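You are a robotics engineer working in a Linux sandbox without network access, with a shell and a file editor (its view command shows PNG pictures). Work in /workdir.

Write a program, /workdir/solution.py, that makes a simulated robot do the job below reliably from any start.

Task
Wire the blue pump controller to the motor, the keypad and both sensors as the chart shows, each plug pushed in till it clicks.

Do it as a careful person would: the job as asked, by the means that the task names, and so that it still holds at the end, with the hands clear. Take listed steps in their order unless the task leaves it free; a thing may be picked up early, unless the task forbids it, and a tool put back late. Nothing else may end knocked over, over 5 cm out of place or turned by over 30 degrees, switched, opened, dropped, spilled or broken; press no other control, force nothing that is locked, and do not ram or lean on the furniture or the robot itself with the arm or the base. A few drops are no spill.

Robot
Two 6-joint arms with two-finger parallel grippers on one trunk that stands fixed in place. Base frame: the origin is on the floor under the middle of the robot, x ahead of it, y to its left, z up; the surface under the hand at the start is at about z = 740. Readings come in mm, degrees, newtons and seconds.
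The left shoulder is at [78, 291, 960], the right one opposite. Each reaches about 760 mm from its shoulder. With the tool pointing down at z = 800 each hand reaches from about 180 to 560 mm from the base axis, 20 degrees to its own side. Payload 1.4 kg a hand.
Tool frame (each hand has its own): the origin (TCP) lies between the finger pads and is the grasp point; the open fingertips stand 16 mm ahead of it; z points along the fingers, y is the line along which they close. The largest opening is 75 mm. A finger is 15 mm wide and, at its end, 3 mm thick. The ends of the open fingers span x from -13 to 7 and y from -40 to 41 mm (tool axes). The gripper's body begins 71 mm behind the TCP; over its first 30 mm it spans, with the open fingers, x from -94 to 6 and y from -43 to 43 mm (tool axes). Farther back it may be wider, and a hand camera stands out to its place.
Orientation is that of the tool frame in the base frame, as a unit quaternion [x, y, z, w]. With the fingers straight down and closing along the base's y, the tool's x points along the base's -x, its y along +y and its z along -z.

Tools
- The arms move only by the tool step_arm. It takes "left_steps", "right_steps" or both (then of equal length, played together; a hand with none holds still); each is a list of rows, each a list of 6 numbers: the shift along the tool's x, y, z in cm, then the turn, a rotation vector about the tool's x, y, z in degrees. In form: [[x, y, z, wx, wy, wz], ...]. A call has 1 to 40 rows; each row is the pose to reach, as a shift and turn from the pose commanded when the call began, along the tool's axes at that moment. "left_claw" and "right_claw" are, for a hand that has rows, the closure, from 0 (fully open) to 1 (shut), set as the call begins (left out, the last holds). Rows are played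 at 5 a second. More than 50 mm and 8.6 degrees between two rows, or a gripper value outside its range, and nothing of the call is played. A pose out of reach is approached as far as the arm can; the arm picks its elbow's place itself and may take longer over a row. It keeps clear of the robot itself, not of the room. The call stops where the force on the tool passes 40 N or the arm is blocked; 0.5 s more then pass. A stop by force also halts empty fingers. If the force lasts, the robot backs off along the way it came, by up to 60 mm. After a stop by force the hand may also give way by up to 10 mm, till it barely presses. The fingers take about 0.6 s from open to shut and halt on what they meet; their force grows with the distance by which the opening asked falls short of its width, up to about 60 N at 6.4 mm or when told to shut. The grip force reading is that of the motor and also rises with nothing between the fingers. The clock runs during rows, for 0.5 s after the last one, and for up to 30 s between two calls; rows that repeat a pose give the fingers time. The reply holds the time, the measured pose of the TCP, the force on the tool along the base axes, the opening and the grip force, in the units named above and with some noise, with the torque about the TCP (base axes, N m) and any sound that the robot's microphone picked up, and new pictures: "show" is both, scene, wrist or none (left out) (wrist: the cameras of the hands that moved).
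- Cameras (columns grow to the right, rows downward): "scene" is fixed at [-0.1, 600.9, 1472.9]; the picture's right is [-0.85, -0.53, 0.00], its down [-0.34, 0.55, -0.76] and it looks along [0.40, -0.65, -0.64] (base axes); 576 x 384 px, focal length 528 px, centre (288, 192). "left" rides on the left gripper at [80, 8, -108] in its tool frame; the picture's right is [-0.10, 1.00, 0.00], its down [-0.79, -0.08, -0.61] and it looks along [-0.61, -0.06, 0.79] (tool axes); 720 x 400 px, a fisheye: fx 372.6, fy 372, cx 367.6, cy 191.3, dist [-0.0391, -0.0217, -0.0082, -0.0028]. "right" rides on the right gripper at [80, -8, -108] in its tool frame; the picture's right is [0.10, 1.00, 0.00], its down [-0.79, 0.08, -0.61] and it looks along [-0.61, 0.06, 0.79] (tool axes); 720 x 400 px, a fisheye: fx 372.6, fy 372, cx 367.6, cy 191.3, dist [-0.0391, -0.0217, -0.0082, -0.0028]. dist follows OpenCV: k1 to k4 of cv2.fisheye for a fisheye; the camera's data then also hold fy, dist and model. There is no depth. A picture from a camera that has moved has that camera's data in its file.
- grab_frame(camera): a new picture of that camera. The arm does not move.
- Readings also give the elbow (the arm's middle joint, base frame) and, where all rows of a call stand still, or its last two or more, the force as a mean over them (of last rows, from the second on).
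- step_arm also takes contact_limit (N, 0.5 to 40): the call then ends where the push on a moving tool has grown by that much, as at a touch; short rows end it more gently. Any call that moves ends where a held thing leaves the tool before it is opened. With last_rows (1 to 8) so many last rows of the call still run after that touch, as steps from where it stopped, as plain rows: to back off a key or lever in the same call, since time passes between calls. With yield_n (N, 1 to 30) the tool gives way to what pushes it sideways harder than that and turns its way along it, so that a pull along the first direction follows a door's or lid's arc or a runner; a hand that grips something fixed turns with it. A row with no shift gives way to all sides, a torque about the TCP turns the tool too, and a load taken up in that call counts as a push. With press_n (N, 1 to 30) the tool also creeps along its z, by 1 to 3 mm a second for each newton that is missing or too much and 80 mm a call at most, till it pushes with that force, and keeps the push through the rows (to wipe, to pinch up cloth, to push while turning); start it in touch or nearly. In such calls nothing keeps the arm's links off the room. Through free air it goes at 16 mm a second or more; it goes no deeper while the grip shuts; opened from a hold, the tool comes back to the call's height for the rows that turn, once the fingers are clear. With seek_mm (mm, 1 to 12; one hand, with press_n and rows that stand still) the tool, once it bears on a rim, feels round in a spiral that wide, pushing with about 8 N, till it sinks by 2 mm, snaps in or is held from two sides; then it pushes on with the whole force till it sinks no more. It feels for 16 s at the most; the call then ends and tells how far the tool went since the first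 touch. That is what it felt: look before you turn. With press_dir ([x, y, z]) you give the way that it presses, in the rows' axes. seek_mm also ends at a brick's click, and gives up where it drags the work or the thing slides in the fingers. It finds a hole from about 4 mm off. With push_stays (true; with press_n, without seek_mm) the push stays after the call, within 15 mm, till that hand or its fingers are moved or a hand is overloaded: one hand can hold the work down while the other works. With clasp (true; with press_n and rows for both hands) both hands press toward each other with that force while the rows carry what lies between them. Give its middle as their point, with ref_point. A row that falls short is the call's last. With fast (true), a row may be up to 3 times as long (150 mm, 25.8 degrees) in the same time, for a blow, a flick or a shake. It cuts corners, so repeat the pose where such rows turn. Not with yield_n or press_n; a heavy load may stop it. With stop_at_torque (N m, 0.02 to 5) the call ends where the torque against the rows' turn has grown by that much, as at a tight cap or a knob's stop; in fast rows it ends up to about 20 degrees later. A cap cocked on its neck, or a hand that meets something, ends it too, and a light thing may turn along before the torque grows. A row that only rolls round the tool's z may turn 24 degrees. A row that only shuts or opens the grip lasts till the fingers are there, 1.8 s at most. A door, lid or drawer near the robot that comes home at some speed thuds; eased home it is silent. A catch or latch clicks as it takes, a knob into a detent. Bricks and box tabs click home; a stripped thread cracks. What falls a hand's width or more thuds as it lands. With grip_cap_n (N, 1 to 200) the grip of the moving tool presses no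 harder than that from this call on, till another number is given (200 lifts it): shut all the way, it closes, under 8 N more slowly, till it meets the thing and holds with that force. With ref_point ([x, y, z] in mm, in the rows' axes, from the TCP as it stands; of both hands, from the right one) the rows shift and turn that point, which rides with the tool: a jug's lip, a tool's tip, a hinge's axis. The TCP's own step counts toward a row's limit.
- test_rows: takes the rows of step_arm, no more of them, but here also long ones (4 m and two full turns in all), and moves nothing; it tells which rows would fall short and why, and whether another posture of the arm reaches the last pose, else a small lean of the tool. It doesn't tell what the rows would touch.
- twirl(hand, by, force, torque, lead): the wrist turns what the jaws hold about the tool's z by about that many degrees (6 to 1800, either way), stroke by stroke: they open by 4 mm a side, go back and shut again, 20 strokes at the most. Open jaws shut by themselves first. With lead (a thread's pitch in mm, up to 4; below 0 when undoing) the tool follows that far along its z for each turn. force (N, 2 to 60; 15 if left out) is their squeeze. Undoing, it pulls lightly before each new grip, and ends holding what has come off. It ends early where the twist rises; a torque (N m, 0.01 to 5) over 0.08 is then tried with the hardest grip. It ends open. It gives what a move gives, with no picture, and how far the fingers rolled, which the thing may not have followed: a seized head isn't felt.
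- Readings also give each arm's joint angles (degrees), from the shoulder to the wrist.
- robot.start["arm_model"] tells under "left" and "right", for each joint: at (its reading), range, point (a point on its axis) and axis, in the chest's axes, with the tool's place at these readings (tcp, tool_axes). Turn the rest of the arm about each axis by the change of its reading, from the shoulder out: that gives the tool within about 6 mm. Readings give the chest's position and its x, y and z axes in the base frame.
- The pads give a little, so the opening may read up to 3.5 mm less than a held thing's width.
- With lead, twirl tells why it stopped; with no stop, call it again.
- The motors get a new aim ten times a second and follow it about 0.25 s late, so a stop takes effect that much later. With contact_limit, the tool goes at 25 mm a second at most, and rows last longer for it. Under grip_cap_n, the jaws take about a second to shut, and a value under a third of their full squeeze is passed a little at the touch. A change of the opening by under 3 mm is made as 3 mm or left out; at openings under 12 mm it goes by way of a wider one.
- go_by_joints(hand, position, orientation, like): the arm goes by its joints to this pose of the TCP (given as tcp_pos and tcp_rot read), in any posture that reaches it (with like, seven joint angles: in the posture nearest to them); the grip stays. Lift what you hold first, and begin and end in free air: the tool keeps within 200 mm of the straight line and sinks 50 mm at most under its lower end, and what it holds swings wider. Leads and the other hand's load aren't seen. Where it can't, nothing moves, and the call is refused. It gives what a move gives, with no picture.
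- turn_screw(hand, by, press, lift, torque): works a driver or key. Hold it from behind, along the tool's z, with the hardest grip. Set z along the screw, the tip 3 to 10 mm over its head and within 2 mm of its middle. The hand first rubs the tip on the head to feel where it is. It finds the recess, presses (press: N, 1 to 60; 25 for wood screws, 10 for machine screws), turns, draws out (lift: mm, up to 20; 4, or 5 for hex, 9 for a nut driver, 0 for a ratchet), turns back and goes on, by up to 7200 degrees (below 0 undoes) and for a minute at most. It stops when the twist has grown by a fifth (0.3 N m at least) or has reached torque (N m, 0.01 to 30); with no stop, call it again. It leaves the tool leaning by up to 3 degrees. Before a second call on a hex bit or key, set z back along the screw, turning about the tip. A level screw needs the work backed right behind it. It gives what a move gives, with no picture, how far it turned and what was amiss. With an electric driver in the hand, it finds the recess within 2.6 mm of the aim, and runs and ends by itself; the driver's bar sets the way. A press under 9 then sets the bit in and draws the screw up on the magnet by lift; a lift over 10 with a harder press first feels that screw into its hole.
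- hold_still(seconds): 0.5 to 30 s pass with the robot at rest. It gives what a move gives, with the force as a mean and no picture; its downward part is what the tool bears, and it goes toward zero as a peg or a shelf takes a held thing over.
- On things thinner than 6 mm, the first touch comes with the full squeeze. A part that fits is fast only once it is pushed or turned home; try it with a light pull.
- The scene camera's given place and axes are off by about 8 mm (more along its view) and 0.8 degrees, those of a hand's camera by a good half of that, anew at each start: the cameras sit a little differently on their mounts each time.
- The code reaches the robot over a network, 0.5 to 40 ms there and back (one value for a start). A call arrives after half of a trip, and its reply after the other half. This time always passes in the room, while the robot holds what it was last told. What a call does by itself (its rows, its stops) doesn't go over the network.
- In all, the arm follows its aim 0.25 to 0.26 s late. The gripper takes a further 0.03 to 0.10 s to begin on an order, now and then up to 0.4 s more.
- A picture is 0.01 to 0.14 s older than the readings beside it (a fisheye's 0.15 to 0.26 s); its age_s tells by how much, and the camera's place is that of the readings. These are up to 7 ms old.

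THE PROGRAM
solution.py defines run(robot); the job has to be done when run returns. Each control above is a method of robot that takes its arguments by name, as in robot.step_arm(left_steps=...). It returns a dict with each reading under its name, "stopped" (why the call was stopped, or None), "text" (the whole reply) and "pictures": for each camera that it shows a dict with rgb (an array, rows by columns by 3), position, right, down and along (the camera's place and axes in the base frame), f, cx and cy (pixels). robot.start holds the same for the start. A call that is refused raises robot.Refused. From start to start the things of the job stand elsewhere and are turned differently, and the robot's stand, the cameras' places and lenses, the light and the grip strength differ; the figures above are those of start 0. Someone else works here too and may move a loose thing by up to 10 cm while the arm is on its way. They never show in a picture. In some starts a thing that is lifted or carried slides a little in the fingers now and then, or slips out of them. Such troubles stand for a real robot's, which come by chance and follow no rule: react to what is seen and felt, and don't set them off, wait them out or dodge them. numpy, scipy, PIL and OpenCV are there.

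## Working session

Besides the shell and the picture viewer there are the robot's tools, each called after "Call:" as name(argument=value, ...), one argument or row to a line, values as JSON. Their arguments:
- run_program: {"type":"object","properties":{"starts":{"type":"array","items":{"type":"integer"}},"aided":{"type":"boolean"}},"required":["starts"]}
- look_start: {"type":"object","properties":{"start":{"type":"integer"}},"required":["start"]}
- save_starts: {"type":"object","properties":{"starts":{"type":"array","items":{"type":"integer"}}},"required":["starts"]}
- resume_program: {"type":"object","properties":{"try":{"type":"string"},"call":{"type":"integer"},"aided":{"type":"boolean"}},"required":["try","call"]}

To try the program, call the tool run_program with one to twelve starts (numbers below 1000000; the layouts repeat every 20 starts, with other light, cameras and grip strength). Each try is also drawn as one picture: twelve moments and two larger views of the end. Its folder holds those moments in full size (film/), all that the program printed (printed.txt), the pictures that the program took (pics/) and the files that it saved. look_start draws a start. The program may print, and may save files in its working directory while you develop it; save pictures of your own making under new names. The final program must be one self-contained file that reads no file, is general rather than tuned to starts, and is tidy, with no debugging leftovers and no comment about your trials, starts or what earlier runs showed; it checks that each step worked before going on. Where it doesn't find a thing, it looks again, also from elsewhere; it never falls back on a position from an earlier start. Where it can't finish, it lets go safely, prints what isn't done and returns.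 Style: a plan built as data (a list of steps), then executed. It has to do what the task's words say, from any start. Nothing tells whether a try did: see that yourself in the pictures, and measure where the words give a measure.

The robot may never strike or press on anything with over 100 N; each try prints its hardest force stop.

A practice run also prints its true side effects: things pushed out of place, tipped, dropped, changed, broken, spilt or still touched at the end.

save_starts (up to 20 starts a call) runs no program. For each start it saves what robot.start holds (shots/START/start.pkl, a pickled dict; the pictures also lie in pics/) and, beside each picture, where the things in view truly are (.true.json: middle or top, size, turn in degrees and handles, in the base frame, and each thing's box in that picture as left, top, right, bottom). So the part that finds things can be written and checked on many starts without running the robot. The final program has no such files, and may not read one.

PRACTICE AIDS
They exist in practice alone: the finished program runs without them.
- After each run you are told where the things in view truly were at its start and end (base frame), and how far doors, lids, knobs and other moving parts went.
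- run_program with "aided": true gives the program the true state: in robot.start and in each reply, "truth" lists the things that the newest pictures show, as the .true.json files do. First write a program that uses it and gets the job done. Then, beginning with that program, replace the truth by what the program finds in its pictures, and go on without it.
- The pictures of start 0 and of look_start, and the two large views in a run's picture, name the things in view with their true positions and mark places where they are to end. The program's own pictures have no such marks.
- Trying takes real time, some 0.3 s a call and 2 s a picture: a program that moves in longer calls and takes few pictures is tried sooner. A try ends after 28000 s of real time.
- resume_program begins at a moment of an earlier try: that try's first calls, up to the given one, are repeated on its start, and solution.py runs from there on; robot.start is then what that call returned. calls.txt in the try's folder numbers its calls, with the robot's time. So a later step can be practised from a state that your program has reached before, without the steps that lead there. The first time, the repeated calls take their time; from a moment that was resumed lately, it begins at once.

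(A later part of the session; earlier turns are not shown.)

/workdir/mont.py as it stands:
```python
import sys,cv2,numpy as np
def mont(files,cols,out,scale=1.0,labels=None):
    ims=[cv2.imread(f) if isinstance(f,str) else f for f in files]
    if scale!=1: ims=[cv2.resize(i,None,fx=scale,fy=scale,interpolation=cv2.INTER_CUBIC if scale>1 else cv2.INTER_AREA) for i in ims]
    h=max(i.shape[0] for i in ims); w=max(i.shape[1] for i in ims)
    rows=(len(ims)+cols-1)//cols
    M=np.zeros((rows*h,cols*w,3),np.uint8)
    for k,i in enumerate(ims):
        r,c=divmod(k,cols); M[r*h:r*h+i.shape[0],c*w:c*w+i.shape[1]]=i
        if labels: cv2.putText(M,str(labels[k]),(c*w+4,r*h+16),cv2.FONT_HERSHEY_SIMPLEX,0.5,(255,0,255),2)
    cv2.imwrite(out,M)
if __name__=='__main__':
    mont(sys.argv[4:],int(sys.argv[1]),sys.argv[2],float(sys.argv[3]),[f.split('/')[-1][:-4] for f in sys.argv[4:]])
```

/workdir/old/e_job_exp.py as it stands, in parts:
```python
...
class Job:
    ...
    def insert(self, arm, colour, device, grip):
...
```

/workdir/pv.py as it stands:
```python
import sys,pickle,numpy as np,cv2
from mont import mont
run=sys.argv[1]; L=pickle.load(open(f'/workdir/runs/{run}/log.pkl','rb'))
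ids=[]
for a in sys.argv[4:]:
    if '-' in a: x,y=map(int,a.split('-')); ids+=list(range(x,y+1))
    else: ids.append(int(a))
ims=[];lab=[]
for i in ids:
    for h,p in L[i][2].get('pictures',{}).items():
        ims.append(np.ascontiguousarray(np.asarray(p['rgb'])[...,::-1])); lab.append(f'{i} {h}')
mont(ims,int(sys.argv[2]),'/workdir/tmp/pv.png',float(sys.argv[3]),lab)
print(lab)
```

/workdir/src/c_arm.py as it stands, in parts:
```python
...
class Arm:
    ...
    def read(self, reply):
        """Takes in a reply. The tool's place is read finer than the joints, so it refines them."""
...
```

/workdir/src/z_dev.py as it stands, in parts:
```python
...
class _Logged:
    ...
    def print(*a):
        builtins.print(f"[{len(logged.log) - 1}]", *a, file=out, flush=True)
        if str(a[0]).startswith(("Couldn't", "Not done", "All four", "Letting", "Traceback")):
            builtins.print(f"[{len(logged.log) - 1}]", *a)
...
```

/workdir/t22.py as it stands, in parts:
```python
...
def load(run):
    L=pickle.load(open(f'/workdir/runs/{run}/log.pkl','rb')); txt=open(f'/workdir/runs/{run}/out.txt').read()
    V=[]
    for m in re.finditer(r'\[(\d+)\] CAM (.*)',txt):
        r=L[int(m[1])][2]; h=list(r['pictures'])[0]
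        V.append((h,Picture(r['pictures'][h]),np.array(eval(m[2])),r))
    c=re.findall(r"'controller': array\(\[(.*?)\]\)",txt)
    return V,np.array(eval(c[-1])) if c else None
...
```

```bash
cd /workdir && grep -v "look" runs/018_start13/out.txt | cut -c1-260 | sed -n 1,75p; python3 pv.py 018_start13 3 0.7 50-102
```

```text
[0] STEP find the devices with the left hand
[7] {'motor': array([479.51, 210.89,   0.11]), 'keypad': array([479.89,  91.33,   0.11]), 'controller': array([480.41, -98.38,   0.14]), 'pressure sensor': array([ 481.  , -288.25,    0.16])} [-0.22  0.7  -0.62  3.03 -0.2  -1.82]
[7] STEP find the devices with the right hand
[14] {'motor': array([479.16, 210.71,   0.18]), 'controller': array([480.35, -98.56,   0.19]), 'pressure sensor': array([ 481.03, -288.23,    0.32]), 'flow sensor': array([ 481.42, -407.53,    0.3 ]), 'keypad': array([479.64,  91.19,   0.1 ])} [ 0.44 -0.22  0.
[14] STEP plug the white lead into the flow sensor
[16] seen [('blue', array([ 405., -264.]), 86, np.False_, 2.47), ('yellow', array([422., -57.]), -63, np.False_, 2.4), ('white', array([ 287., -136.]), 80, np.False_, 2.32), ('yellow', array([381., -71.]), -64, np.False_, 2.31), ('white', array([ 327., -147.])
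[17] hover 0.94 0.84 [ 3.28 -2.3   0.3  -1.84  5.21 -3.68] [ 330.27 -144.24  745.48] 77
[17] pick white [ 330.27 -144.24  747.  ] 77 right 34 35 8.0 0.0 False
[18] hover 0.9 0.81 [-0.9  -0.35 -0.48  0.72 -0.2  -0.29] [ 330.41 -145.19  746.52] 77
[22] miss [ 0.15  1.02 -0.38 -0.38  0.24  0.31]
[24] grip 0.75 [ 0.03  0.05  0.09 -0.07  0.35  0.05] 0.75 [-0.26  0.03  0.23 -0.07  0.73  0.06] 13.0 [-7.78 -0.05 11.02]
[25] lined [ 1.75  0.68  1.11 -0.09  0.29 -0.05] [-1.    0.19  0.07]
[25] grip 0.77 [-0.23 -0.01  0.21 -0.08  0.35 -0.02] 0.75 [-1.03 -0.05  0.56 -0.06  1.    0.03] 13.2 [-7.52 -0.   10.9 ]
[26] lined [ 0.74  0.09  0.15 -0.14  0.14  0.24] [-0.69  0.54  0.15]
[26] grip 0.74 [-0.53  0.03  0.07 -0.11 -0.16  0.09] 0.77 [-1.26  0.    0.33 -0.09 -0.01  0.12] 13.2 [-7.12 -0.04 11.11]
[27] lined [ 0.54 -0.09 -0.11  0.04  0.03  0.14] [-1.   -0.01  0.07]
[27] grip 0.84 [-0.81 -0.05  0.16 -0.09 -0.22 -0.04] 0.84 [-2.08 -0.11  0.63 -0.06  0.1   0.02] 13.2 [-6.83  0.03 11.02]
[28] feed 6 [-5.93 -0.18 -1.49] [-0.1   0.13 -0.03] ([455.0, -410.0, 784.0], -90.0, 90)
[29] feed 3 [-4.79  1.39 -1.99] [0.18 0.38 0.05] ([456.0, -409.0, 784.0], -90.0, 90)
[30] feed 0 [ 0.29 -0.33 -0.36] [-0.02  0.1   0.04] ([461.0, -411.0, 785.0], -89.0, 90)
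[31] feed -3 [ 2.22  0.04 -1.27] [-0.3   0.26 -0.16] ([463.0, -410.0, 784.0], -90.0, 90)
[32] stroke 14 (0, 0, 0, 0) [ 5.51  0.6  -0.26] [-0.03 -0.03  0.19] None 13.0 ([466.0, -410.0, 785.0], -90.0, 90)
[33] stroke 18 (0, 0, 0, 0) [ 8.4   0.05 -0.18] [-0.05 -0.52  0.16] None 13.0 ([469.0, -410.0, 785.0], -90.0, 91)
[34] stroke 22 (0, 0, 0, 0) [12.47 -0.77  0.17] [ 0.03 -1.1  -0.02] snap 13.0 ([474.0, -410.0, 785.0], -90.0, 91)
[37] check flow sensor white 0.9 0.88 [-0.54 -0.37  0.38 -0.53 -0.07  0.15]
[37] STEP put the other white plug aside
[39] seen [('blue', array([ 404., -265.]), 86, np.False_, 2.49), ('yellow', array([422., -57.]), -65, np.False_, 2.38), ('white', array([ 286., -139.]), 78, np.False_, 2.34), ('yellow', array([380., -72.]), -65, np.False_, 2.33), ('blue', array([ 444., -266.])
[40] hover 0.77 0.91 [  7.49   3.26 -10.71   5.57  -3.24  -4.03] [ 287.31 -129.88  732.15] 75
[40] pick white [ 287.31 -129.88  747.  ] 75 right 34 0 8 0 False
[41] hover 0.81 0.95 [-4.64 -0.94 -5.55 -3.56  8.76  1.1 ] [ 286.98 -134.6   741.45] 75
[49] miss [-0.07 -0.84 -0.54  0.08  0.05  0.03]
[51] grip 0.59 [-3.5   0.13 -1.85  0.1   0.44 -0.07] 0.64 [-4.65  0.09 -1.29  0.12 -2.46 -0.09] 13.0 [-3.3  -0.1  17.26]
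[51] set down [ 225.1  -239.61  747.  ] 80
[57] seen [('blue', array([ 404., -265.]), 86, np.False_, 2.47), ('white', array([ 220., -245.]), 91, np.False_, 2.35), ('yellow', array([422., -57.]), -64, np.False_, 2.34), ('yellow', array([380., -72.]), -64, np.False_, 2.31), ('blue', array([ 444., -266.])
[57] STEP plug the red lead into the motor
[60] seen [('red', array([255.,  29.]), -108, np.False_, 2.46), ('red', array([296.,  15.]), -107, np.False_, 2.45), ('yellow', array([421., -59.]), -70, np.False_, 2.28), ('yellow', array([378., -73.]), -70, np.False_, 2.23), ('blue', array([ 401., -264.]), 8
[62] hover 0.92 0.87 [ 1.88  2.37  0.45  1.7  -3.35 -1.43] [297.67  12.96 748.65] -108
[63] hover 0.93 0.92 [-0.96 -0.36  0.86  0.47 -0.06  0.35] [297.62  13.98 748.86] -108
[63] pick red [297.62  13.98 748.  ] -108 left 42 0 0 0 False
[64] hover 0.92 0.92 [ 0.    0.2   0.89 -0.73  0.4  -0.49] [297.81  13.92 748.89] -108
[68] miss [-0.66  0.21 -0.33  0.09 -0.15  0.09]
[70] grip 0.86 [ 1.21 -0.09  0.85 -0.05  0.04  0.04] 0.85 [ 1.08 -0.07  1.14 -0.08  0.92  0.02] 20.9 [-0.43  0.08 13.02]
[70] set down [297.67 -47.04 748.  ] -80
[75] hover 0.46 0.47 [ -7.32  -0.78   2.36   7.84  -0.77 -10.53] [295.62 -39.96 750.36] -91
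[75] Couldn't plug the red lead into the motor: the red plug isn't where it was seen
[77] seen [('red', array([295., -41.]), -106, np.False_, 2.48), ('red', array([253.,  27.]), -103, np.False_, 2.43), ('yellow', array([418., -59.]), -70, np.False_, 2.27), ('yellow', array([380., -74.]), -70, np.False_, 2.24), ('blue', array([ 447., -267.]), 8
[79] hover 0.93 0.87 [0.53 2.4  0.19 0.75 1.26 0.75] [297.54 -42.29 748.6 ] -106
[80] hover 0.93 0.93 [-1.26 -0.17  0.78  0.83  0.08  0.15] [297.71 -41.03 748.78] -106
[80] pick red [297.71 -41.03 748.  ] -106 left 42 0 0 0 False
[81] hover 0.92 0.92 [ 0.25  0.17  0.53 -0.33  0.29 -0.33] [297.82 -41.32 748.53] -106
[89] miss [-1.27  0.09  0.87 -0.19 -0.34 -0.07]
[91] grip 0.88 [ 0.75 -0.13  1.44 -0.05 -0.08  0.19] 0.88 [ 0.42 -0.08  2.04 -0.11  1.04  0.16] 21.1 [ 2.21  0.11 13.73]
[91] set down [252.54 -72.29 748.  ] -80
[96] hover 0.0 0.0 [0. 0. 0. 0. 0. 0.] [252.54 -72.29 748.  ] -80
[96] Couldn't plug the red lead into the motor: the red plug isn't where it was seen
[98] seen [('yellow', array([421., -59.]), -70, np.False_, 2.3), ('yellow', array([380., -74.]), -70, np.False_, 2.22), ('blue', array([ 448., -267.]), 89, np.False_, 2.09), ('blue', array([ 400., -265.]), 90, np.False_, 2.08), ('white', array([ 220., -244.]),
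[98] seen [('yellow', array([421., -59.]), -70, np.False_, 2.3), ('yellow', array([380., -74.]), -70, np.False_, 2.22), ('blue', array([ 448., -267.]), 89, np.False_, 2.09), ('blue', array([ 400., -265.]), 90, np.False_, 2.08), ('white', array([ 220., -244.]),
[100] seen [('yellow', array([421., -59.]), -70, np.False_, 2.3), ('yellow', array([380., -74.]), -70, np.False_, 2.22), ('blue', array([ 448., -267.]), 89, np.False_, 2.09), ('blue', array([ 400., -265.]), 90, np.False_, 2.08), ('white', array([ 220., -244.])
[100] seen [('yellow', array([421., -59.]), -70, np.False_, 2.3), ('yellow', array([380., -74.]), -70, np.False_, 2.22), ('blue', array([ 448., -267.]), 89, np.False_, 2.09), ('blue', array([ 400., -265.]), 90, np.False_, 2.08), ('white', array([ 220., -244.])
[102] seen [('yellow', array([421., -59.]), -70, np.False_, 2.3), ('yellow', array([380., -74.]), -70, np.False_, 2.22), ('blue', array([ 448., -267.]), 89, np.False_, 2.09), ('blue', array([ 400., -265.]), 90, np.False_, 2.08), ('white', array([ 220., -244.])
[102] Couldn't plug the red lead into the motor: no loose red plug was found
[104] seen [('yellow', array([421., -59.]), -70, np.False_, 2.27), ('yellow', array([380., -74.]), -70, np.False_, 2.24), ('blue', array([ 447., -266.]), 89, np.False_, 2.07), ('blue', array([ 404., -266.]), 89, np.False_, 2.05), ('white', array([ 220., -245.]
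[104] seen [('yellow', array([421., -59.]), -70, np.False_, 2.27), ('yellow', array([380., -74.]), -70, np.False_, 2.24), ('blue', array([ 447., -266.]), 89, np.False_, 2.07), ('blue', array([ 404., -266.]), 89, np.False_, 2.05), ('white', array([ 220., -245.]
[106] seen [('yellow', array([421., -59.]), -70, np.False_, 2.27), ('yellow', array([380., -74.]), -70, np.False_, 2.24), ('blue', array([ 447., -266.]), 89, np.False_, 2.07), ('blue', array([ 404., -266.]), 89, np.False_, 2.05), ('white', array([ 220., -245.]
[106] seen [('yellow', array([421., -59.]), -70, np.False_, 2.27), ('yellow', array([380., -74.]), -70, np.False_, 2.24), ('blue', array([ 447., -266.]), 89, np.False_, 2.07), ('blue', array([ 404., -266.]), 89, np.False_, 2.05), ('white', array([ 220., -245.]
[108] seen [('yellow', array([421., -59.]), -70, np.False_, 2.27), ('yellow', array([380., -74.]), -70, np.False_, 2.24), ('blue', array([ 447., -266.]), 89, np.False_, 2.07), ('blue', array([ 404., -266.]), 89, np.False_, 2.05), ('white', array([ 220., -245.]
[108] Couldn't plug the red lead into the motor: no loose red plug was found
[110] seen [('yellow', array([418., -58.]), -71, np.False_, 2.29), ('yellow', array([380., -74.]), -70, np.False_, 2.25), ('blue', array([ 447., -266.]), 89, np.False_, 2.08), ('blue', array([ 403., -265.]), 89, np.False_, 2.07), ('white', array([ 220., -244.]
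[110] seen [('yellow', array([418., -58.]), -71, np.False_, 2.29), ('yellow', array([380., -74.]), -70, np.False_, 2.25), ('blue', array([ 447., -266.]), 89, np.False_, 2.08), ('blue', array([ 403., -265.]), 89, np.False_, 2.07), ('white', array([ 220., -244.]
[112] seen [('yellow', array([418., -58.]), -71, np.False_, 2.29), ('yellow', array([380., -74.]), -70, np.False_, 2.25), ('blue', array([ 447., -266.]), 89, np.False_, 2.08), ('blue', array([ 403., -265.]), 89, np.False_, 2.07), ('white', array([ 220., -244.]
[112] seen [('yellow', array([418., -58.]), -71, np.False_, 2.29), ('yellow', array([380., -74.]), -70, np.False_, 2.25), ('blue', array([ 447., -266.]), 89, np.False_, 2.08), ('blue', array([ 403., -265.]), 89, np.False_, 2.07), ('white', array([ 220., -244.]
[114] seen [('yellow', array([418., -58.]), -71, np.False_, 2.29), ('yellow', array([380., -74.]), -70, np.False_, 2.25), ('blue', array([ 447., -266.]), 89, np.False_, 2.08), ('blue', array([ 403., -265.]), 89, np.False_, 2.07), ('white', array([ 220., -244.]
[114] Couldn't plug the red lead into the motor: no loose red plug was found
[114] STEP put the other red plug aside
[116] seen [('yellow', array([418., -58.]), -70, np.False_, 2.26), ('yellow', array([380., -73.]), -70, np.False_, 2.22), ('blue', array([ 447., -266.]), 89, np.False_, 2.1), ('blue', array([ 401., -265.]), 89, np.False_, 2.06), ('white', array([ 220., -245.])
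['51 right', '56 right', '57 right', '59 left', '60 left', '62 left', '63 left', '64 left', '70 left', '75 left', '76 left', '77 left', '79 left', '80 left', '81 left', '91 left', '96 left', '97 left', '98 left', '99 left', '100 left', '101 left', '102 left']
```

View /workdir/tmp/pv.png

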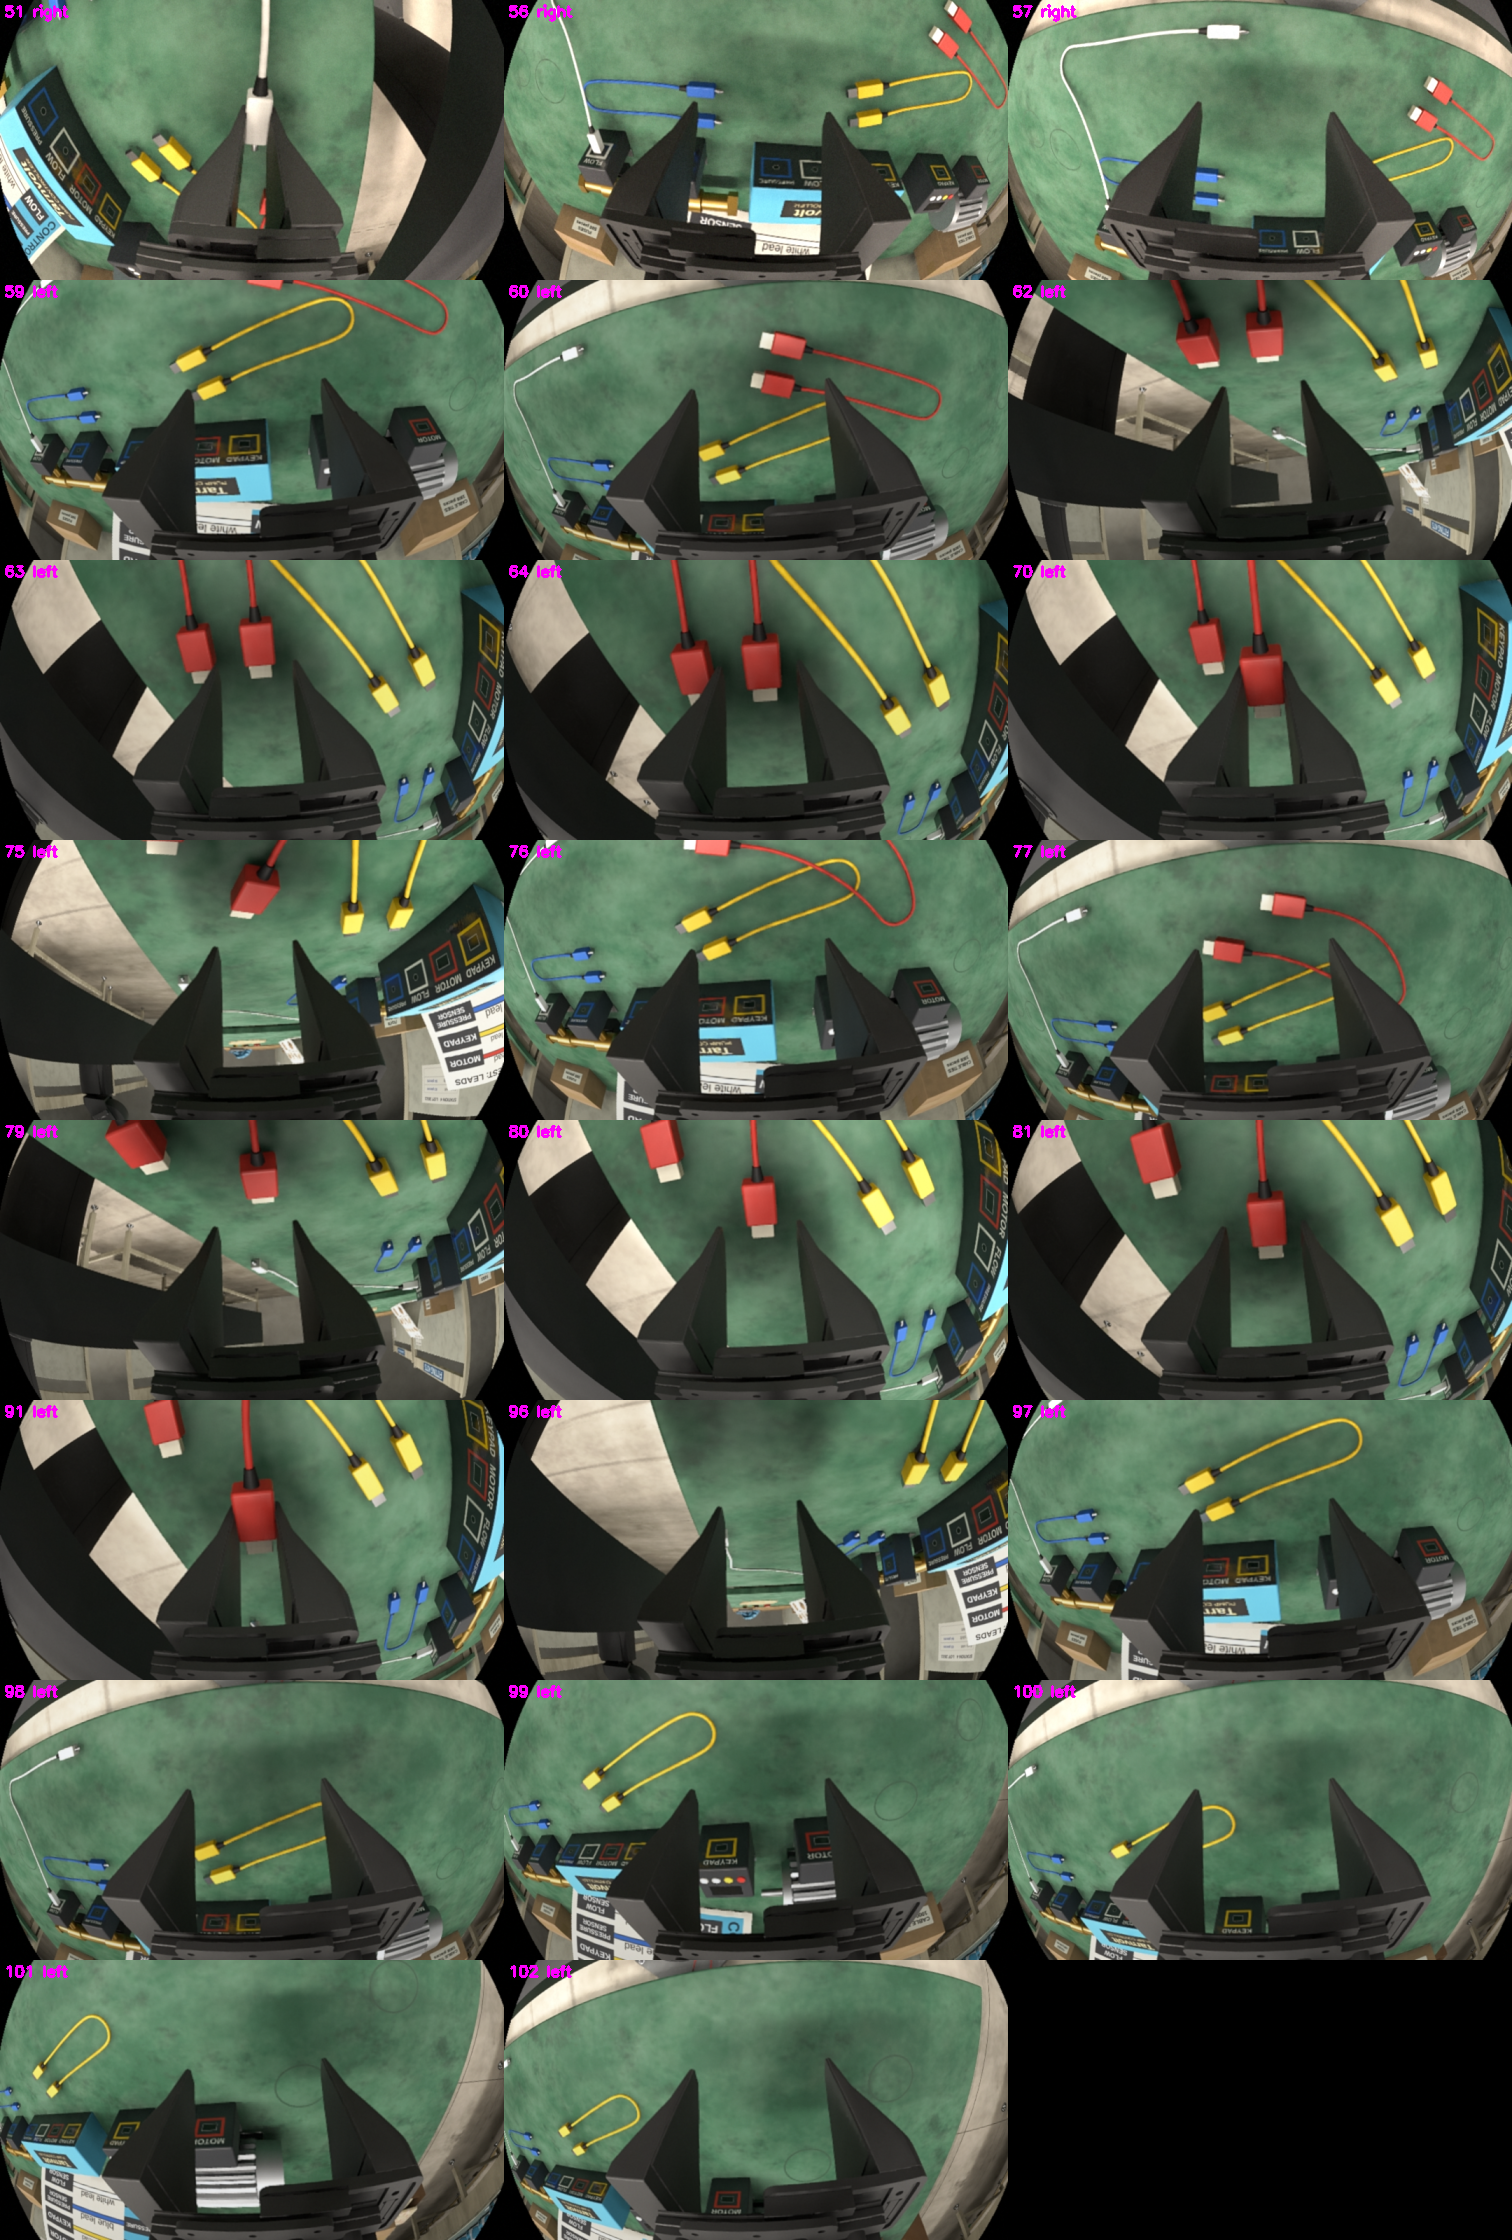

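```bash
cd /workdir && python3 - <<'EOF'
import pickle
L=pickle.load(open('runs/018_start13/log.pkl','rb'))
for i in list(range(68,77))+list(range(89,99)):
    n,k,r=L[i]
    tr=[(t['name'][4:],t['centre'],t.get('yaw'),t.get('tilt')) for t in r.get('truth',[]) if t['name'].startswith('red')]
    print(i,r['t'],len(k.get('left_steps',[])),r['left_tcp_pos'],r['left_opening'],r.get('heard'),tr)
print(L[96][2]['text'])
print(L[287][2]['text'])
print([t for t in L[0][2]['truth'] if 'red' in t['name']])
EOF
ls runs/018_start13/film runs/018_start13/*.png
```

```text
68 186.8 1 [301.3, 5.3, 762.7] 42.0 None [('lead', [327.0, 144.0, 742.0], None, None), ('plug', [266.0, 26.0, 748.0], 162.0, 90), ('plug', [308.0, 12.0, 748.0], 162.0, 90)]
69 188.3 4 [300.9, 5.1, 762.7] 20.9 None [('lead', [327.0, 144.0, 742.0], None, None), ('plug', [266.0, 26.0, 748.0], 162.0, 90), ('plug', [307.0, 12.0, 748.0], 162.0, 90)]
70 190.7 9 [302.7, 7.3, 819.5] 20.9 None [('lead', [328.0, 141.0, 758.0], None, None), ('plug', [266.0, 26.0, 748.0], 162.0, 90), ('plug', [307.0, 13.0, 805.0], 162.0, 90)]
71 195.0 18 [299.5, -55.5, 771.3] 20.9 None [('lead', [337.0, 97.0, 745.0], None, None), ('plug', [264.0, 25.0, 748.0], 167.0, 90), ('plug', [307.0, -47.0, 757.0], -170.0, 90)]
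72 196.2 3 [301.3, -53.3, 761.9] 20.9 None [('lead', [337.0, 98.0, 744.0], None, None), ('plug', [264.0, 25.0, 748.0], 167.0, 90), ('plug', [307.0, -46.0, 748.0], -170.0, 90)]
73 197.5 4 [300.5, -53.8, 762.1] 33.8 None [('lead', [345.0, 103.0, 744.0], None, None), ('plug', [264.0, 25.0, 748.0], 167.0, 90), ('plug', [308.0, -44.0, 748.0], 164.0, 90)]
74 199.1 5 [300.6, -52.9, 795.4] 33.8 None [('lead', [345.0, 104.0, 744.0], None, None), ('plug', [264.0, 25.0, 748.0], 167.0, 90), ('plug', [308.0, -43.0, 748.0], 164.0, 90)]
75 202.5 14 [300.7, -44.5, 810.3] 42.0 None [('lead', [345.0, 104.0, 744.0], None, None), ('plug', [264.0, 25.0, 748.0], 167.0, 90), ('plug', [308.0, -43.0, 748.0], 164.0, 90)]
76 210.0 33 [347.8, -8.6, 891.1] 74.9 None [('lead', [345.0, 104.0, 744.0], None, None), ('plug', [264.0, 25.0, 748.0], 167.0, 90), ('plug', [308.0, -43.0, 748.0], 164.0, 90)]
89 235.6 1 [301.4, -50.8, 762.3] 42.0 None [('lead', [345.0, 104.0, 744.0], None, None), ('plug', [264.0, 25.0, 748.0], 167.0, 90), ('plug', [308.0, -43.0, 748.0], 164.0, 90)]
90 237.2 4 [303.1, -53.0, 764.8] 21.1 None [('lead', [345.0, 103.0, 744.0], None, None), ('plug', [264.0, 25.0, 748.0], 167.0, 90), ('plug', [309.0, -44.0, 749.0], 165.0, 90)]
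91 239.3 8 [302.2, -48.4, 820.5] 21.1 None [('lead', [345.0, 102.0, 758.0], None, None), ('plug', [264.0, 25.0, 748.0], 167.0, 90), ('plug', [308.0, -39.0, 804.0], 165.0, 90)]
92 243.7 17 [251.2, -83.1, 770.8] 21.1 None [('lead', [181.0, -3.0, 614.0], None, None), ('plug', [155.0, -46.0, 391.0], 87.0, 12), ('plug', [260.0, -72.0, 755.0], -170.0, 90)]
93 244.9 3 [254.8, -83.0, 763.2] 21.1 None [('lead', [180.0, 0.0, 612.0], None, None), ('plug', [150.0, -34.0, 388.0], 85.0, 10), ('plug', [261.0, -72.0, 748.0], -170.0, 90)]
94 246.2 4 [253.6, -83.6, 763.9] 34.1 thud, thud [('lead', [213.0, 40.0, 55.0], None, None), ('plug', [291.0, -15.0, 15.0], 108.0, 74), ('plug', [330.0, -36.0, 15.0], 142.0, 75)]
95 247.8 5 [253.9, -82.2, 797.5] 34.1 None [('lead', [212.0, 40.0, 56.0], None, None), ('plug', [291.0, -15.0, 16.0], 101.0, 73), ('plug', [328.0, -39.0, 16.0], 93.0, 78)]
96 251.0 13 [253.4, -70.9, 809.6] 42.0 None [('lead', [212.0, 40.0, 56.0], None, None), ('plug', [291.0, -15.0, 16.0], 102.0, 73), ('plug', [328.0, -39.0, 16.0], 93.0, 78)]
97 258.2 32 [347.8, -7.5, 891.0] 74.9 None [('lead', [213.0, 40.0, 56.0], None, None), ('plug', [292.0, -15.0, 15.0], 105.0, 74), ('plug', [328.0, -39.0, 16.0], 92.0, 79)]
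98 260.8 7 [259.5, -6.2, 888.6] 74.9 None [('lead', [213.0, 40.0, 56.0], None, None), ('plug', [292.0, -15.0, 15.0], 106.0, 74), ('plug', [328.0, -39.0, 16.0], 91.0, 79)]
t: 251.0
left_tcp_pos: [253.4, -70.9, 809.6]
left_tcp_rot: [0.599, 0.734, -0.204, 0.247]
left_force: [0.5, -1.1, -0.5]
left_mean force: [0.39, -0.71, -0.17]
left_moment: [0.01, 0.03, 0.03]
left_opening: 42.0
left_finger_force: 0.0
left_joint angles: [59.4, 24.2, 0.0, 122.7, -2.7, 78.4, -15.2]
left_elbow: [125.2, 190.2, 1200.9]
right_tcp_pos: [299.2, -384.0, 964.2]
right_tcp_rot: [0.003, 0.995, -0.006, 0.102]
right_force: [0.3, -0.4, -0.8]
right_mean force: [-0.13, 0.15, 0.0]
right_moment: [-0.02, 0.05, 0.02]
right_opening: 74.9
right_finger_force: 0.1
right_joint angles: [-18.3, -5.4, 0.0, 112.4, 61.6, 87.0, -17.6]
right_elbow: [56.0, -299.0, 1223.0]
left joints allow a turn about the tool's z of: [50.0, -140.0]
chest position: [-0.1, 0.1, 959.9]
chest axes: [[1.0, 0.0, 0.0], [0.0, 1.0, 0.0], [0.0, 0.0, 1.0]]
t: 740.2
left_tcp_pos: [300.5, 382.6, 962.7]
left_tcp_rot: [-0.015, 0.993, 0.009, 0.119]
left_force: [0.7, -0.8, -1.5]
left_moment: [-0.04, -0.01, -0.02]
left_opening: 74.9
left_finger_force: 0.1
left_joint angles: [-18.3, -7.0, 0.0, 114.3, 59.4, 86.9, -16.2]
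left_elbow: [48.2, 296.1, 1221.9]
right_tcp_pos: [229.1, -254.2, 819.2]
right_tcp_rot: [0.679, -0.67, -0.206, -0.219]
right_force: [0.1, 0.6, -0.1]
right_moment: [0.0, 0.02, 0.03]
right_opening: 33.6
right_finger_force: 0.1
right_joint angles: [-4.6, -8.7, 0.0, 153.7, 37.3, 55.2, -96.1]
right_elbow: [40.0, -298.2, 1221.1]
right hand out of reach, approached as far as the arm can: row 34 (row 34: the arm would meet the robot's body; short by 4.0 mm and 0.0 degrees)
right joints allow a turn about the tool's z of: [190.0, -20.0]
chest position: [-0.1, 0.1, 959.9]
chest axes: [[1.0, 0.0, 0.0], [0.0, 1.0, 0.0], [0.0, 0.0, 1.0]]
[{'name': 'red lead', 'centre': [327.0, 144.0, 742.0], 'corners': [[371.0, 224.0, 742.0], [338.0, 234.0, 742.0], [273.0, 50.0, 748.0], [315.0, 36.0, 748.0]], 'top_z': 748.0}, {'name': 'red plug', 'centre': [266.0, 26.0, 748.0], 'size': [22.0, 16.0, 54.0], 'yaw': 162.0, 'tilt': 90, 'foot_top_z': [740.0, 756.0]}, {'name': 'red plug', 'centre': [308.0, 12.0, 748.0], 'size': [22.0, 16.0, 54.0], 'yaw': 162.0, 'tilt': 90, 'foot_top_z': [740.0, 756.0]}]
runs/018_start13/film.png
runs/018_start13/map017.png
runs/018_start13/map018.png
runs/018_start13/map040.png
runs/018_start13/map041.png
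runs/018_start13/map062.png
runs/018_start13/map063.png
runs/018_start13/map064.png
runs/018_start13/map079.png
runs/018_start13/map080.png
runs/018_start13/map081.png
runs/018_start13/map148.png
runs/018_start13/map149.png
runs/018_start13/map159.png
runs/018_start13/map160.png
runs/018_start13/map183.png
runs/018_start13/map184.png
runs/018_start13/map208.png
runs/018_start13/map209.png
runs/018_start13/map233.png
runs/018_start13/map234.png

runs/018_start13/film:
00_0s.png
01_24s.png
02_73s.png
03_101s.png
04_153s.png
05_198s.png
06_279s.png
07_353s.png
08_496s.png
09_614s.png
10_802s.png
11_854s.png
```

View /workdir/runs/018_start13/film.png

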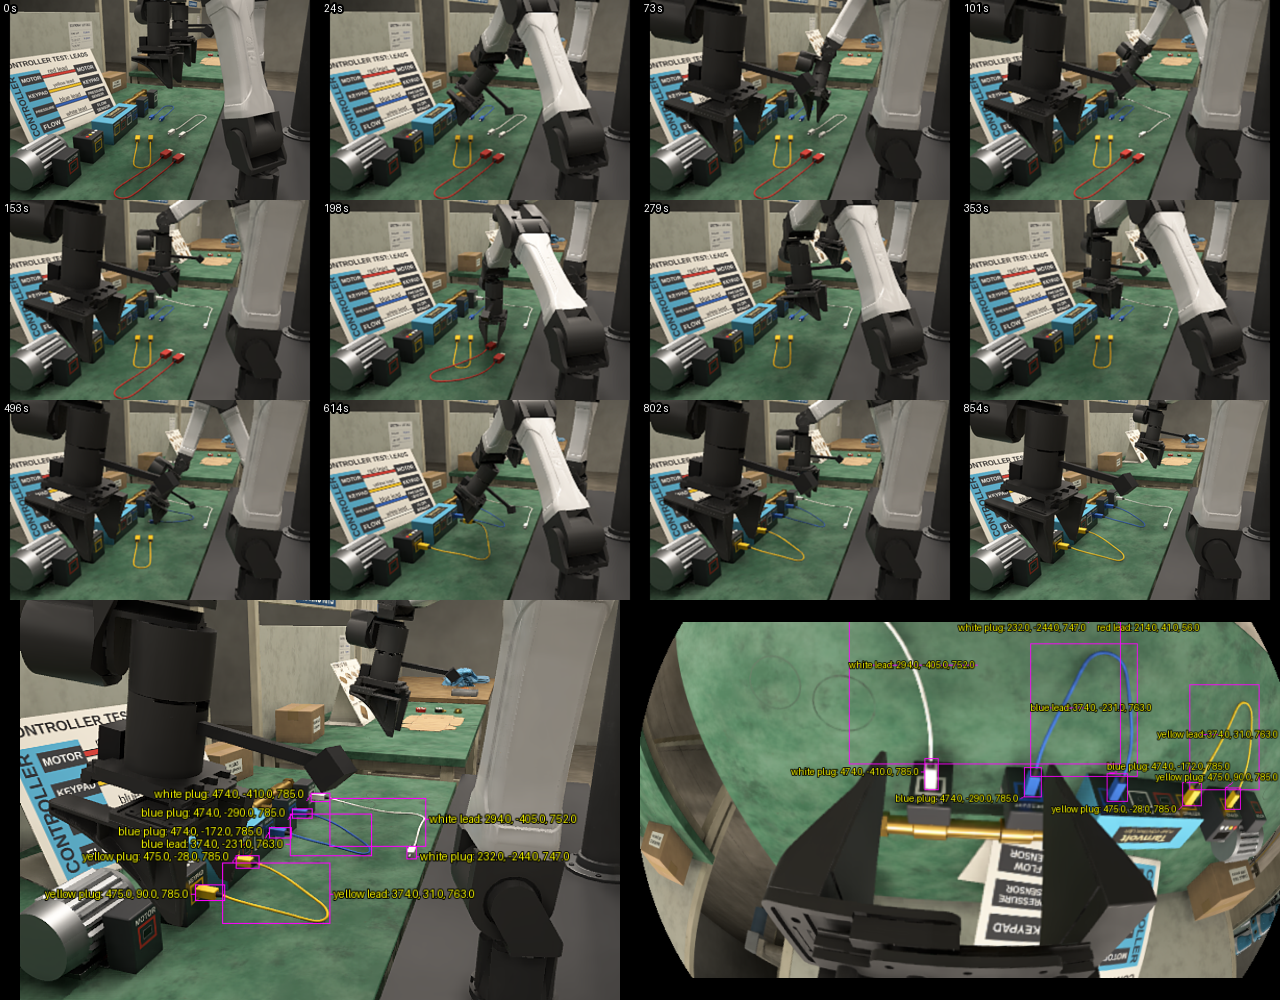

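```bash
cd /workdir && cat > t23.py <<'EOF'
import pickle,sys,re,numpy as np
for run in sys.argv[1:]:
    L=pickle.load(open(f'runs/{run}/log.pkl','rb')); txt=open(f'runs/{run}/out.txt').read()
    print(run)
    last={}
    ends={int(m[1]):m[2] for m in re.finditer(r'\[(\d+)\] (STEP .*|pick .*|set down.*|Couldn.*)',txt)}
    for i,(n,k,r) in enumerate(L):
        for c in ('red','yellow','blue','white'):
            p=[t for t in r.get('truth',[]) if t['name']==c+' plug']
            if len(p)==2: last[c]=[(tuple(int(v) for v in t['centre']),int((t['yaw']+90+180)%360-180),t['tilt'],t['size'][0]) for t in p]
        if i in ends:
            c=[c for c in last if c in ends[i]]
            print(' ',i,ends[i][:70],'|',[(a,b)+((t,) if abs(t-90)>4 else ()) for a,b,t,s in last[c[0]]] if c else '')
EOF
python3 t23.py 018_start0 018_start2 018_start8 | grep -v "see that\|take the\|find the"; python3 - <<'EOF'
import cv2,sys
sys.path.insert(0,'/workdir')
from mont import mont
ims=[cv2.resize(cv2.imread(f'/workdir/runs/018_start13/map{n:03d}.png')[:,100:420],None,fx=2.4,fy=2.4,interpolation=0) for n in (17,40,62,79)]
mont(ims,2,'/workdir/tmp/m.png',1,[17,40,62,79])
EOF
```

```text
018_start0
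  14 STEP plug the white lead into the flow sensor | [((421, -78, 747), 96), ((465, -74, 747), 95)]
  17 pick white [462.61 -80.75 747.  ] 95 right 24 35 8.0 0.0 False | [((421, -78, 747), 96), ((465, -74, 747), 95)]
  40 STEP put the other white plug aside | [((426, -88, 747), 79), ((524, -260, 785), 0)]
  43 pick white [422.76 -95.51 747.  ] 78 right 34 0 0 0 False | [((426, -88, 747), 79), ((524, -260, 785), 0)]
  48 set down [296.75 -95.16 747.  ] 80 | 
  54 STEP plug the red lead into the motor | [((323, 103, 748), -93), ((367, 101, 748), -93)]
  58 pick red [367.69  94.35 748.  ] -94 left 42 35 8.0 0.0 False | [((323, 103, 748), -93), ((367, 101, 748), -93)]
  78 STEP put the other red plug aside | [((322, 111, 748), -82), ((525, 360, 784), 0)]
  80 STEP plug the blue lead into the pressure sensor | [((421, 66, 747), 80), ((465, 59, 747), 80)]
  84 pick blue [463.96  52.6  747.  ] 79 right 34 35 8.0 0.0 False | [((421, 66, 747), 80), ((465, 59, 747), 80)]
  106 STEP plug the blue lead into the controller | [((420, 60, 747), 68), ((524, -140, 785), 0)]
  112 pick blue [419.49  53.35 747.  ] 66 left 34 0 0 0 False | [((420, 60, 747), 68), ((524, -140, 785), 0)]
  124 set down [390.1   70.66 747.  ] 60 | 
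  130 Couldn't plug the blue lead into the controller: the blue plug isn't w | [((389, 74, 747), 83), ((524, -140, 785), 0)]
  133 pick blue [388.66  68.3  747.  ] 82 right 34 35 8.0 0.0 False | [((389, 74, 747), 83), ((524, -140, 785), 0)]
  152 STEP plug the yellow lead into the keypad | [((422, 184, 747), -80), ((465, 192, 747), -80)]
  156 pick yellow [466.28 183.98 747.  ] -82 left 36 30 8.0 0.0 False | [((422, 184, 747), -80), ((465, 192, 747), -80)]
  173 STEP plug the yellow lead into the controller | [((440, 143, 747), -51), ((525, 240, 785), 0)]
  176 pick yellow [440.04 136.24 747.  ] -52 left 36 35 8.0 0.0 False | [((440, 143, 747), -51), ((525, 240, 785), 0)]
  195 STEP plug the red lead into the controller | [((322, 111, 748), -82), ((525, 360, 784), 0)]
  198 pick red [323.33 105.92 748.  ] -84 left 42 35 8.0 0.0 False | [((322, 111, 748), -82), ((525, 360, 784), 0)]
  219 STEP plug the white lead into the controller | [((299, -93, 747), 95), ((524, -260, 785), 0)]
  223 pick white [296.59 -96.4  747.  ] 94 right 34 35 8.0 0.0 False | [((299, -93, 747), 95), ((524, -260, 785), 0)]
018_start2
  14 STEP plug the white lead into the flow sensor | [((311, 87, 747), 102), ((354, 97, 747), 102)]
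  17 pick white [361.64  84.04 747.  ] 100 right 34 35 8.0 0.0 False | [((311, 87, 747), 102), ((354, 97, 747), 102)]
  41 STEP put the other white plug aside | [((315, 56, 747), 87), ((524, -210, 785), 0)]
  43 STEP plug the red lead into the motor | [((333, 185, 748), -107), ((375, 172, 748), -107)]
  48 pick red [386.4  153.79 748.  ] -110 left 42 35 8.0 0.0 False | [((333, 185, 748), -107), ((375, 172, 748), -107)]
  71 STEP put the other red plug aside | [((341, 222, 748), -74), ((525, 410, 784), 0)]
  74 pick red [354.28 206.55 748.  ] -77 left 42 0 0 0 False | [((341, 222, 748), -74), ((525, 410, 784), 0)]
  80 set down [299.17 225.61 748.  ] -80 | 
  86 STEP plug the blue lead into the pressure sensor | [((439, 32, 747), 88), ((483, 31, 747), 88)]
  90 pick blue [486.66  12.82 747.  ] 85 right 34 35 8.0 0.0 False | [((439, 32, 747), 88), ((483, 31, 747), 88)]
  116 STEP plug the blue lead into the controller | [((433, 31, 747), 51), ((523, -90, 784), 0)]
  119 pick blue [436.77  10.4  747.  ] 48 right 34 35 8.0 0.0 False | [((433, 31, 747), 51), ((523, -90, 784), 0)]
  139 STEP plug the yellow lead into the keypad | [((428, 135, 747), -98), ((471, 129, 747), -98)]
  143 pick yellow [480.45 105.92 747.  ] -101 left 36 35 8.0 0.0 False | [((428, 135, 747), -98), ((471, 129, 747), -98)]
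  166 STEP plug the yellow lead into the controller | [((422, 141, 747), -59), ((525, 290, 785), 0)]
  169 pick yellow [430.1  122.14 747.  ] -62 left 36 35 8.0 0.0 False | [((422, 141, 747), -59), ((525, 290, 785), 0)]
  192 STEP plug the red lead into the controller | [((282, 239, 748), -93), ((525, 410, 784), 0)]
  195 pick red [296.74 226.3  748.  ] -95 left 42 35 8.0 0.0 False | [((282, 239, 748), -93), ((525, 410, 784), 0)]
  217 STEP plug the white lead into the controller | [((315, 56, 747), 87), ((524, -210, 785), 0)]
  221 pick white [320.81  44.94 747.  ] 83 right 34 35 8.0 0.0 False | [((315, 56, 747), 87), ((524, -210, 785), 0)]
  241 Couldn't plug the white lead into the controller: the right arm doesn' | [((524, 76, 785), 0), ((524, -210, 785), 0)]
  243 Couldn't plug the white lead into the controller: no loose white plug  | [((524, 76, 785), 0), ((524, -210, 785), 0)]
  245 Couldn't plug the white lead into the controller: no loose white plug  | [((524, 76, 785), 0), ((524, -210, 785), 0)]
  247 Couldn't plug the white lead into the controller: no loose white plug  | [((524, 76, 785), 0), ((524, -210, 785), 0)]
018_start8
  14 STEP plug the white lead into the flow sensor | [((260, -152, 747), 110), ((293, -138, 747), 113)]
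  18 pick white [ 294.98 -131.12  747.  ] 114 right 34 35 8.0 0.0 False | [((260, -152, 747), 110), ((293, -138, 747), 113)]
  41 STEP put the other white plug aside | [((286, -212, 747), 117), ((474, -410, 785), 0)]
  45 pick white [ 287.3  -202.46  747.  ] 118 right 34 0 0 0 False | [((286, -212, 747), 117), ((474, -410, 785), 0)]
  53 set down [ 252.29 -235.96  747.  ] 80 | 
  59 STEP plug the red lead into the motor | [((298, -18, 748), -116), ((335, -34, 748), -111)]
  64 pick red [334.39 -29.26 748.  ] -110 left 42 35 8.0 0.0 False | [((298, -18, 748), -116), ((335, -34, 748), -111)]
  84 STEP put the other red plug aside | [((306, 82, 748), -126), ((475, 210, 785), 0)]
  88 pick red [302.52  88.27 748.  ] -124 left 42 0 0 0 False | [((306, 82, 748), -126), ((475, 210, 785), 0)]
  98 set down [247.18  44.45 748.  ] -80 | 
  104 STEP plug the blue lead into the pressure sensor | [((375, -170, 747), 78), ((417, -193, 747), 82)]
  108 pick blue [ 418.06 -181.76  747.  ] 84 right 34 35 8.0 0.0 False | [((375, -170, 747), 78), ((417, -193, 747), 82)]
  134 STEP plug the blue lead into the controller | [((364, -209, 747), 70), ((474, -290, 785), 1)]
  137 pick blue [ 366.64 -199.55  747.  ] 71 right 34 35 8.0 0.0 False | [((364, -209, 747), 70), ((474, -290, 785), 1)]
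  166 STEP plug the yellow lead into the keypad | [((397, 28, 747), -86), ((442, 24, 747), -85)]
  170 pick yellow [439.    32.79 747.  ] -84 left 30 30 8.0 0.0 False | [((397, 28, 747), -86), ((442, 24, 747), -85)]
  193 STEP plug the yellow lead into the controller | [((393, 28, 747), -96), ((475, 90, 785), 0)]
  196 pick yellow [390.21  36.54 747.  ] -96 left 36 30 8.0 0.0 False | [((393, 28, 747), -96), ((475, 90, 785), 0)]
  215 STEP plug the red lead into the controller | [((247, 45, 748), -127), ((475, 209, 785), 1)]
  219 pick red [242.78  49.23 748.  ] -126 left 42 35 8.0 0.0 False | [((247, 45, 748), -127), ((475, 209, 785), 1)]
  243 STEP plug the white lead into the controller | [((236, -222, 747), 105), ((474, -410, 785), 0)]
  248 pick white [ 237.92 -213.36  747.  ] 106 right 34 35 8.0 0.0 False | [((236, -222, 747), 105), ((474, -410, 785), 0)]
```

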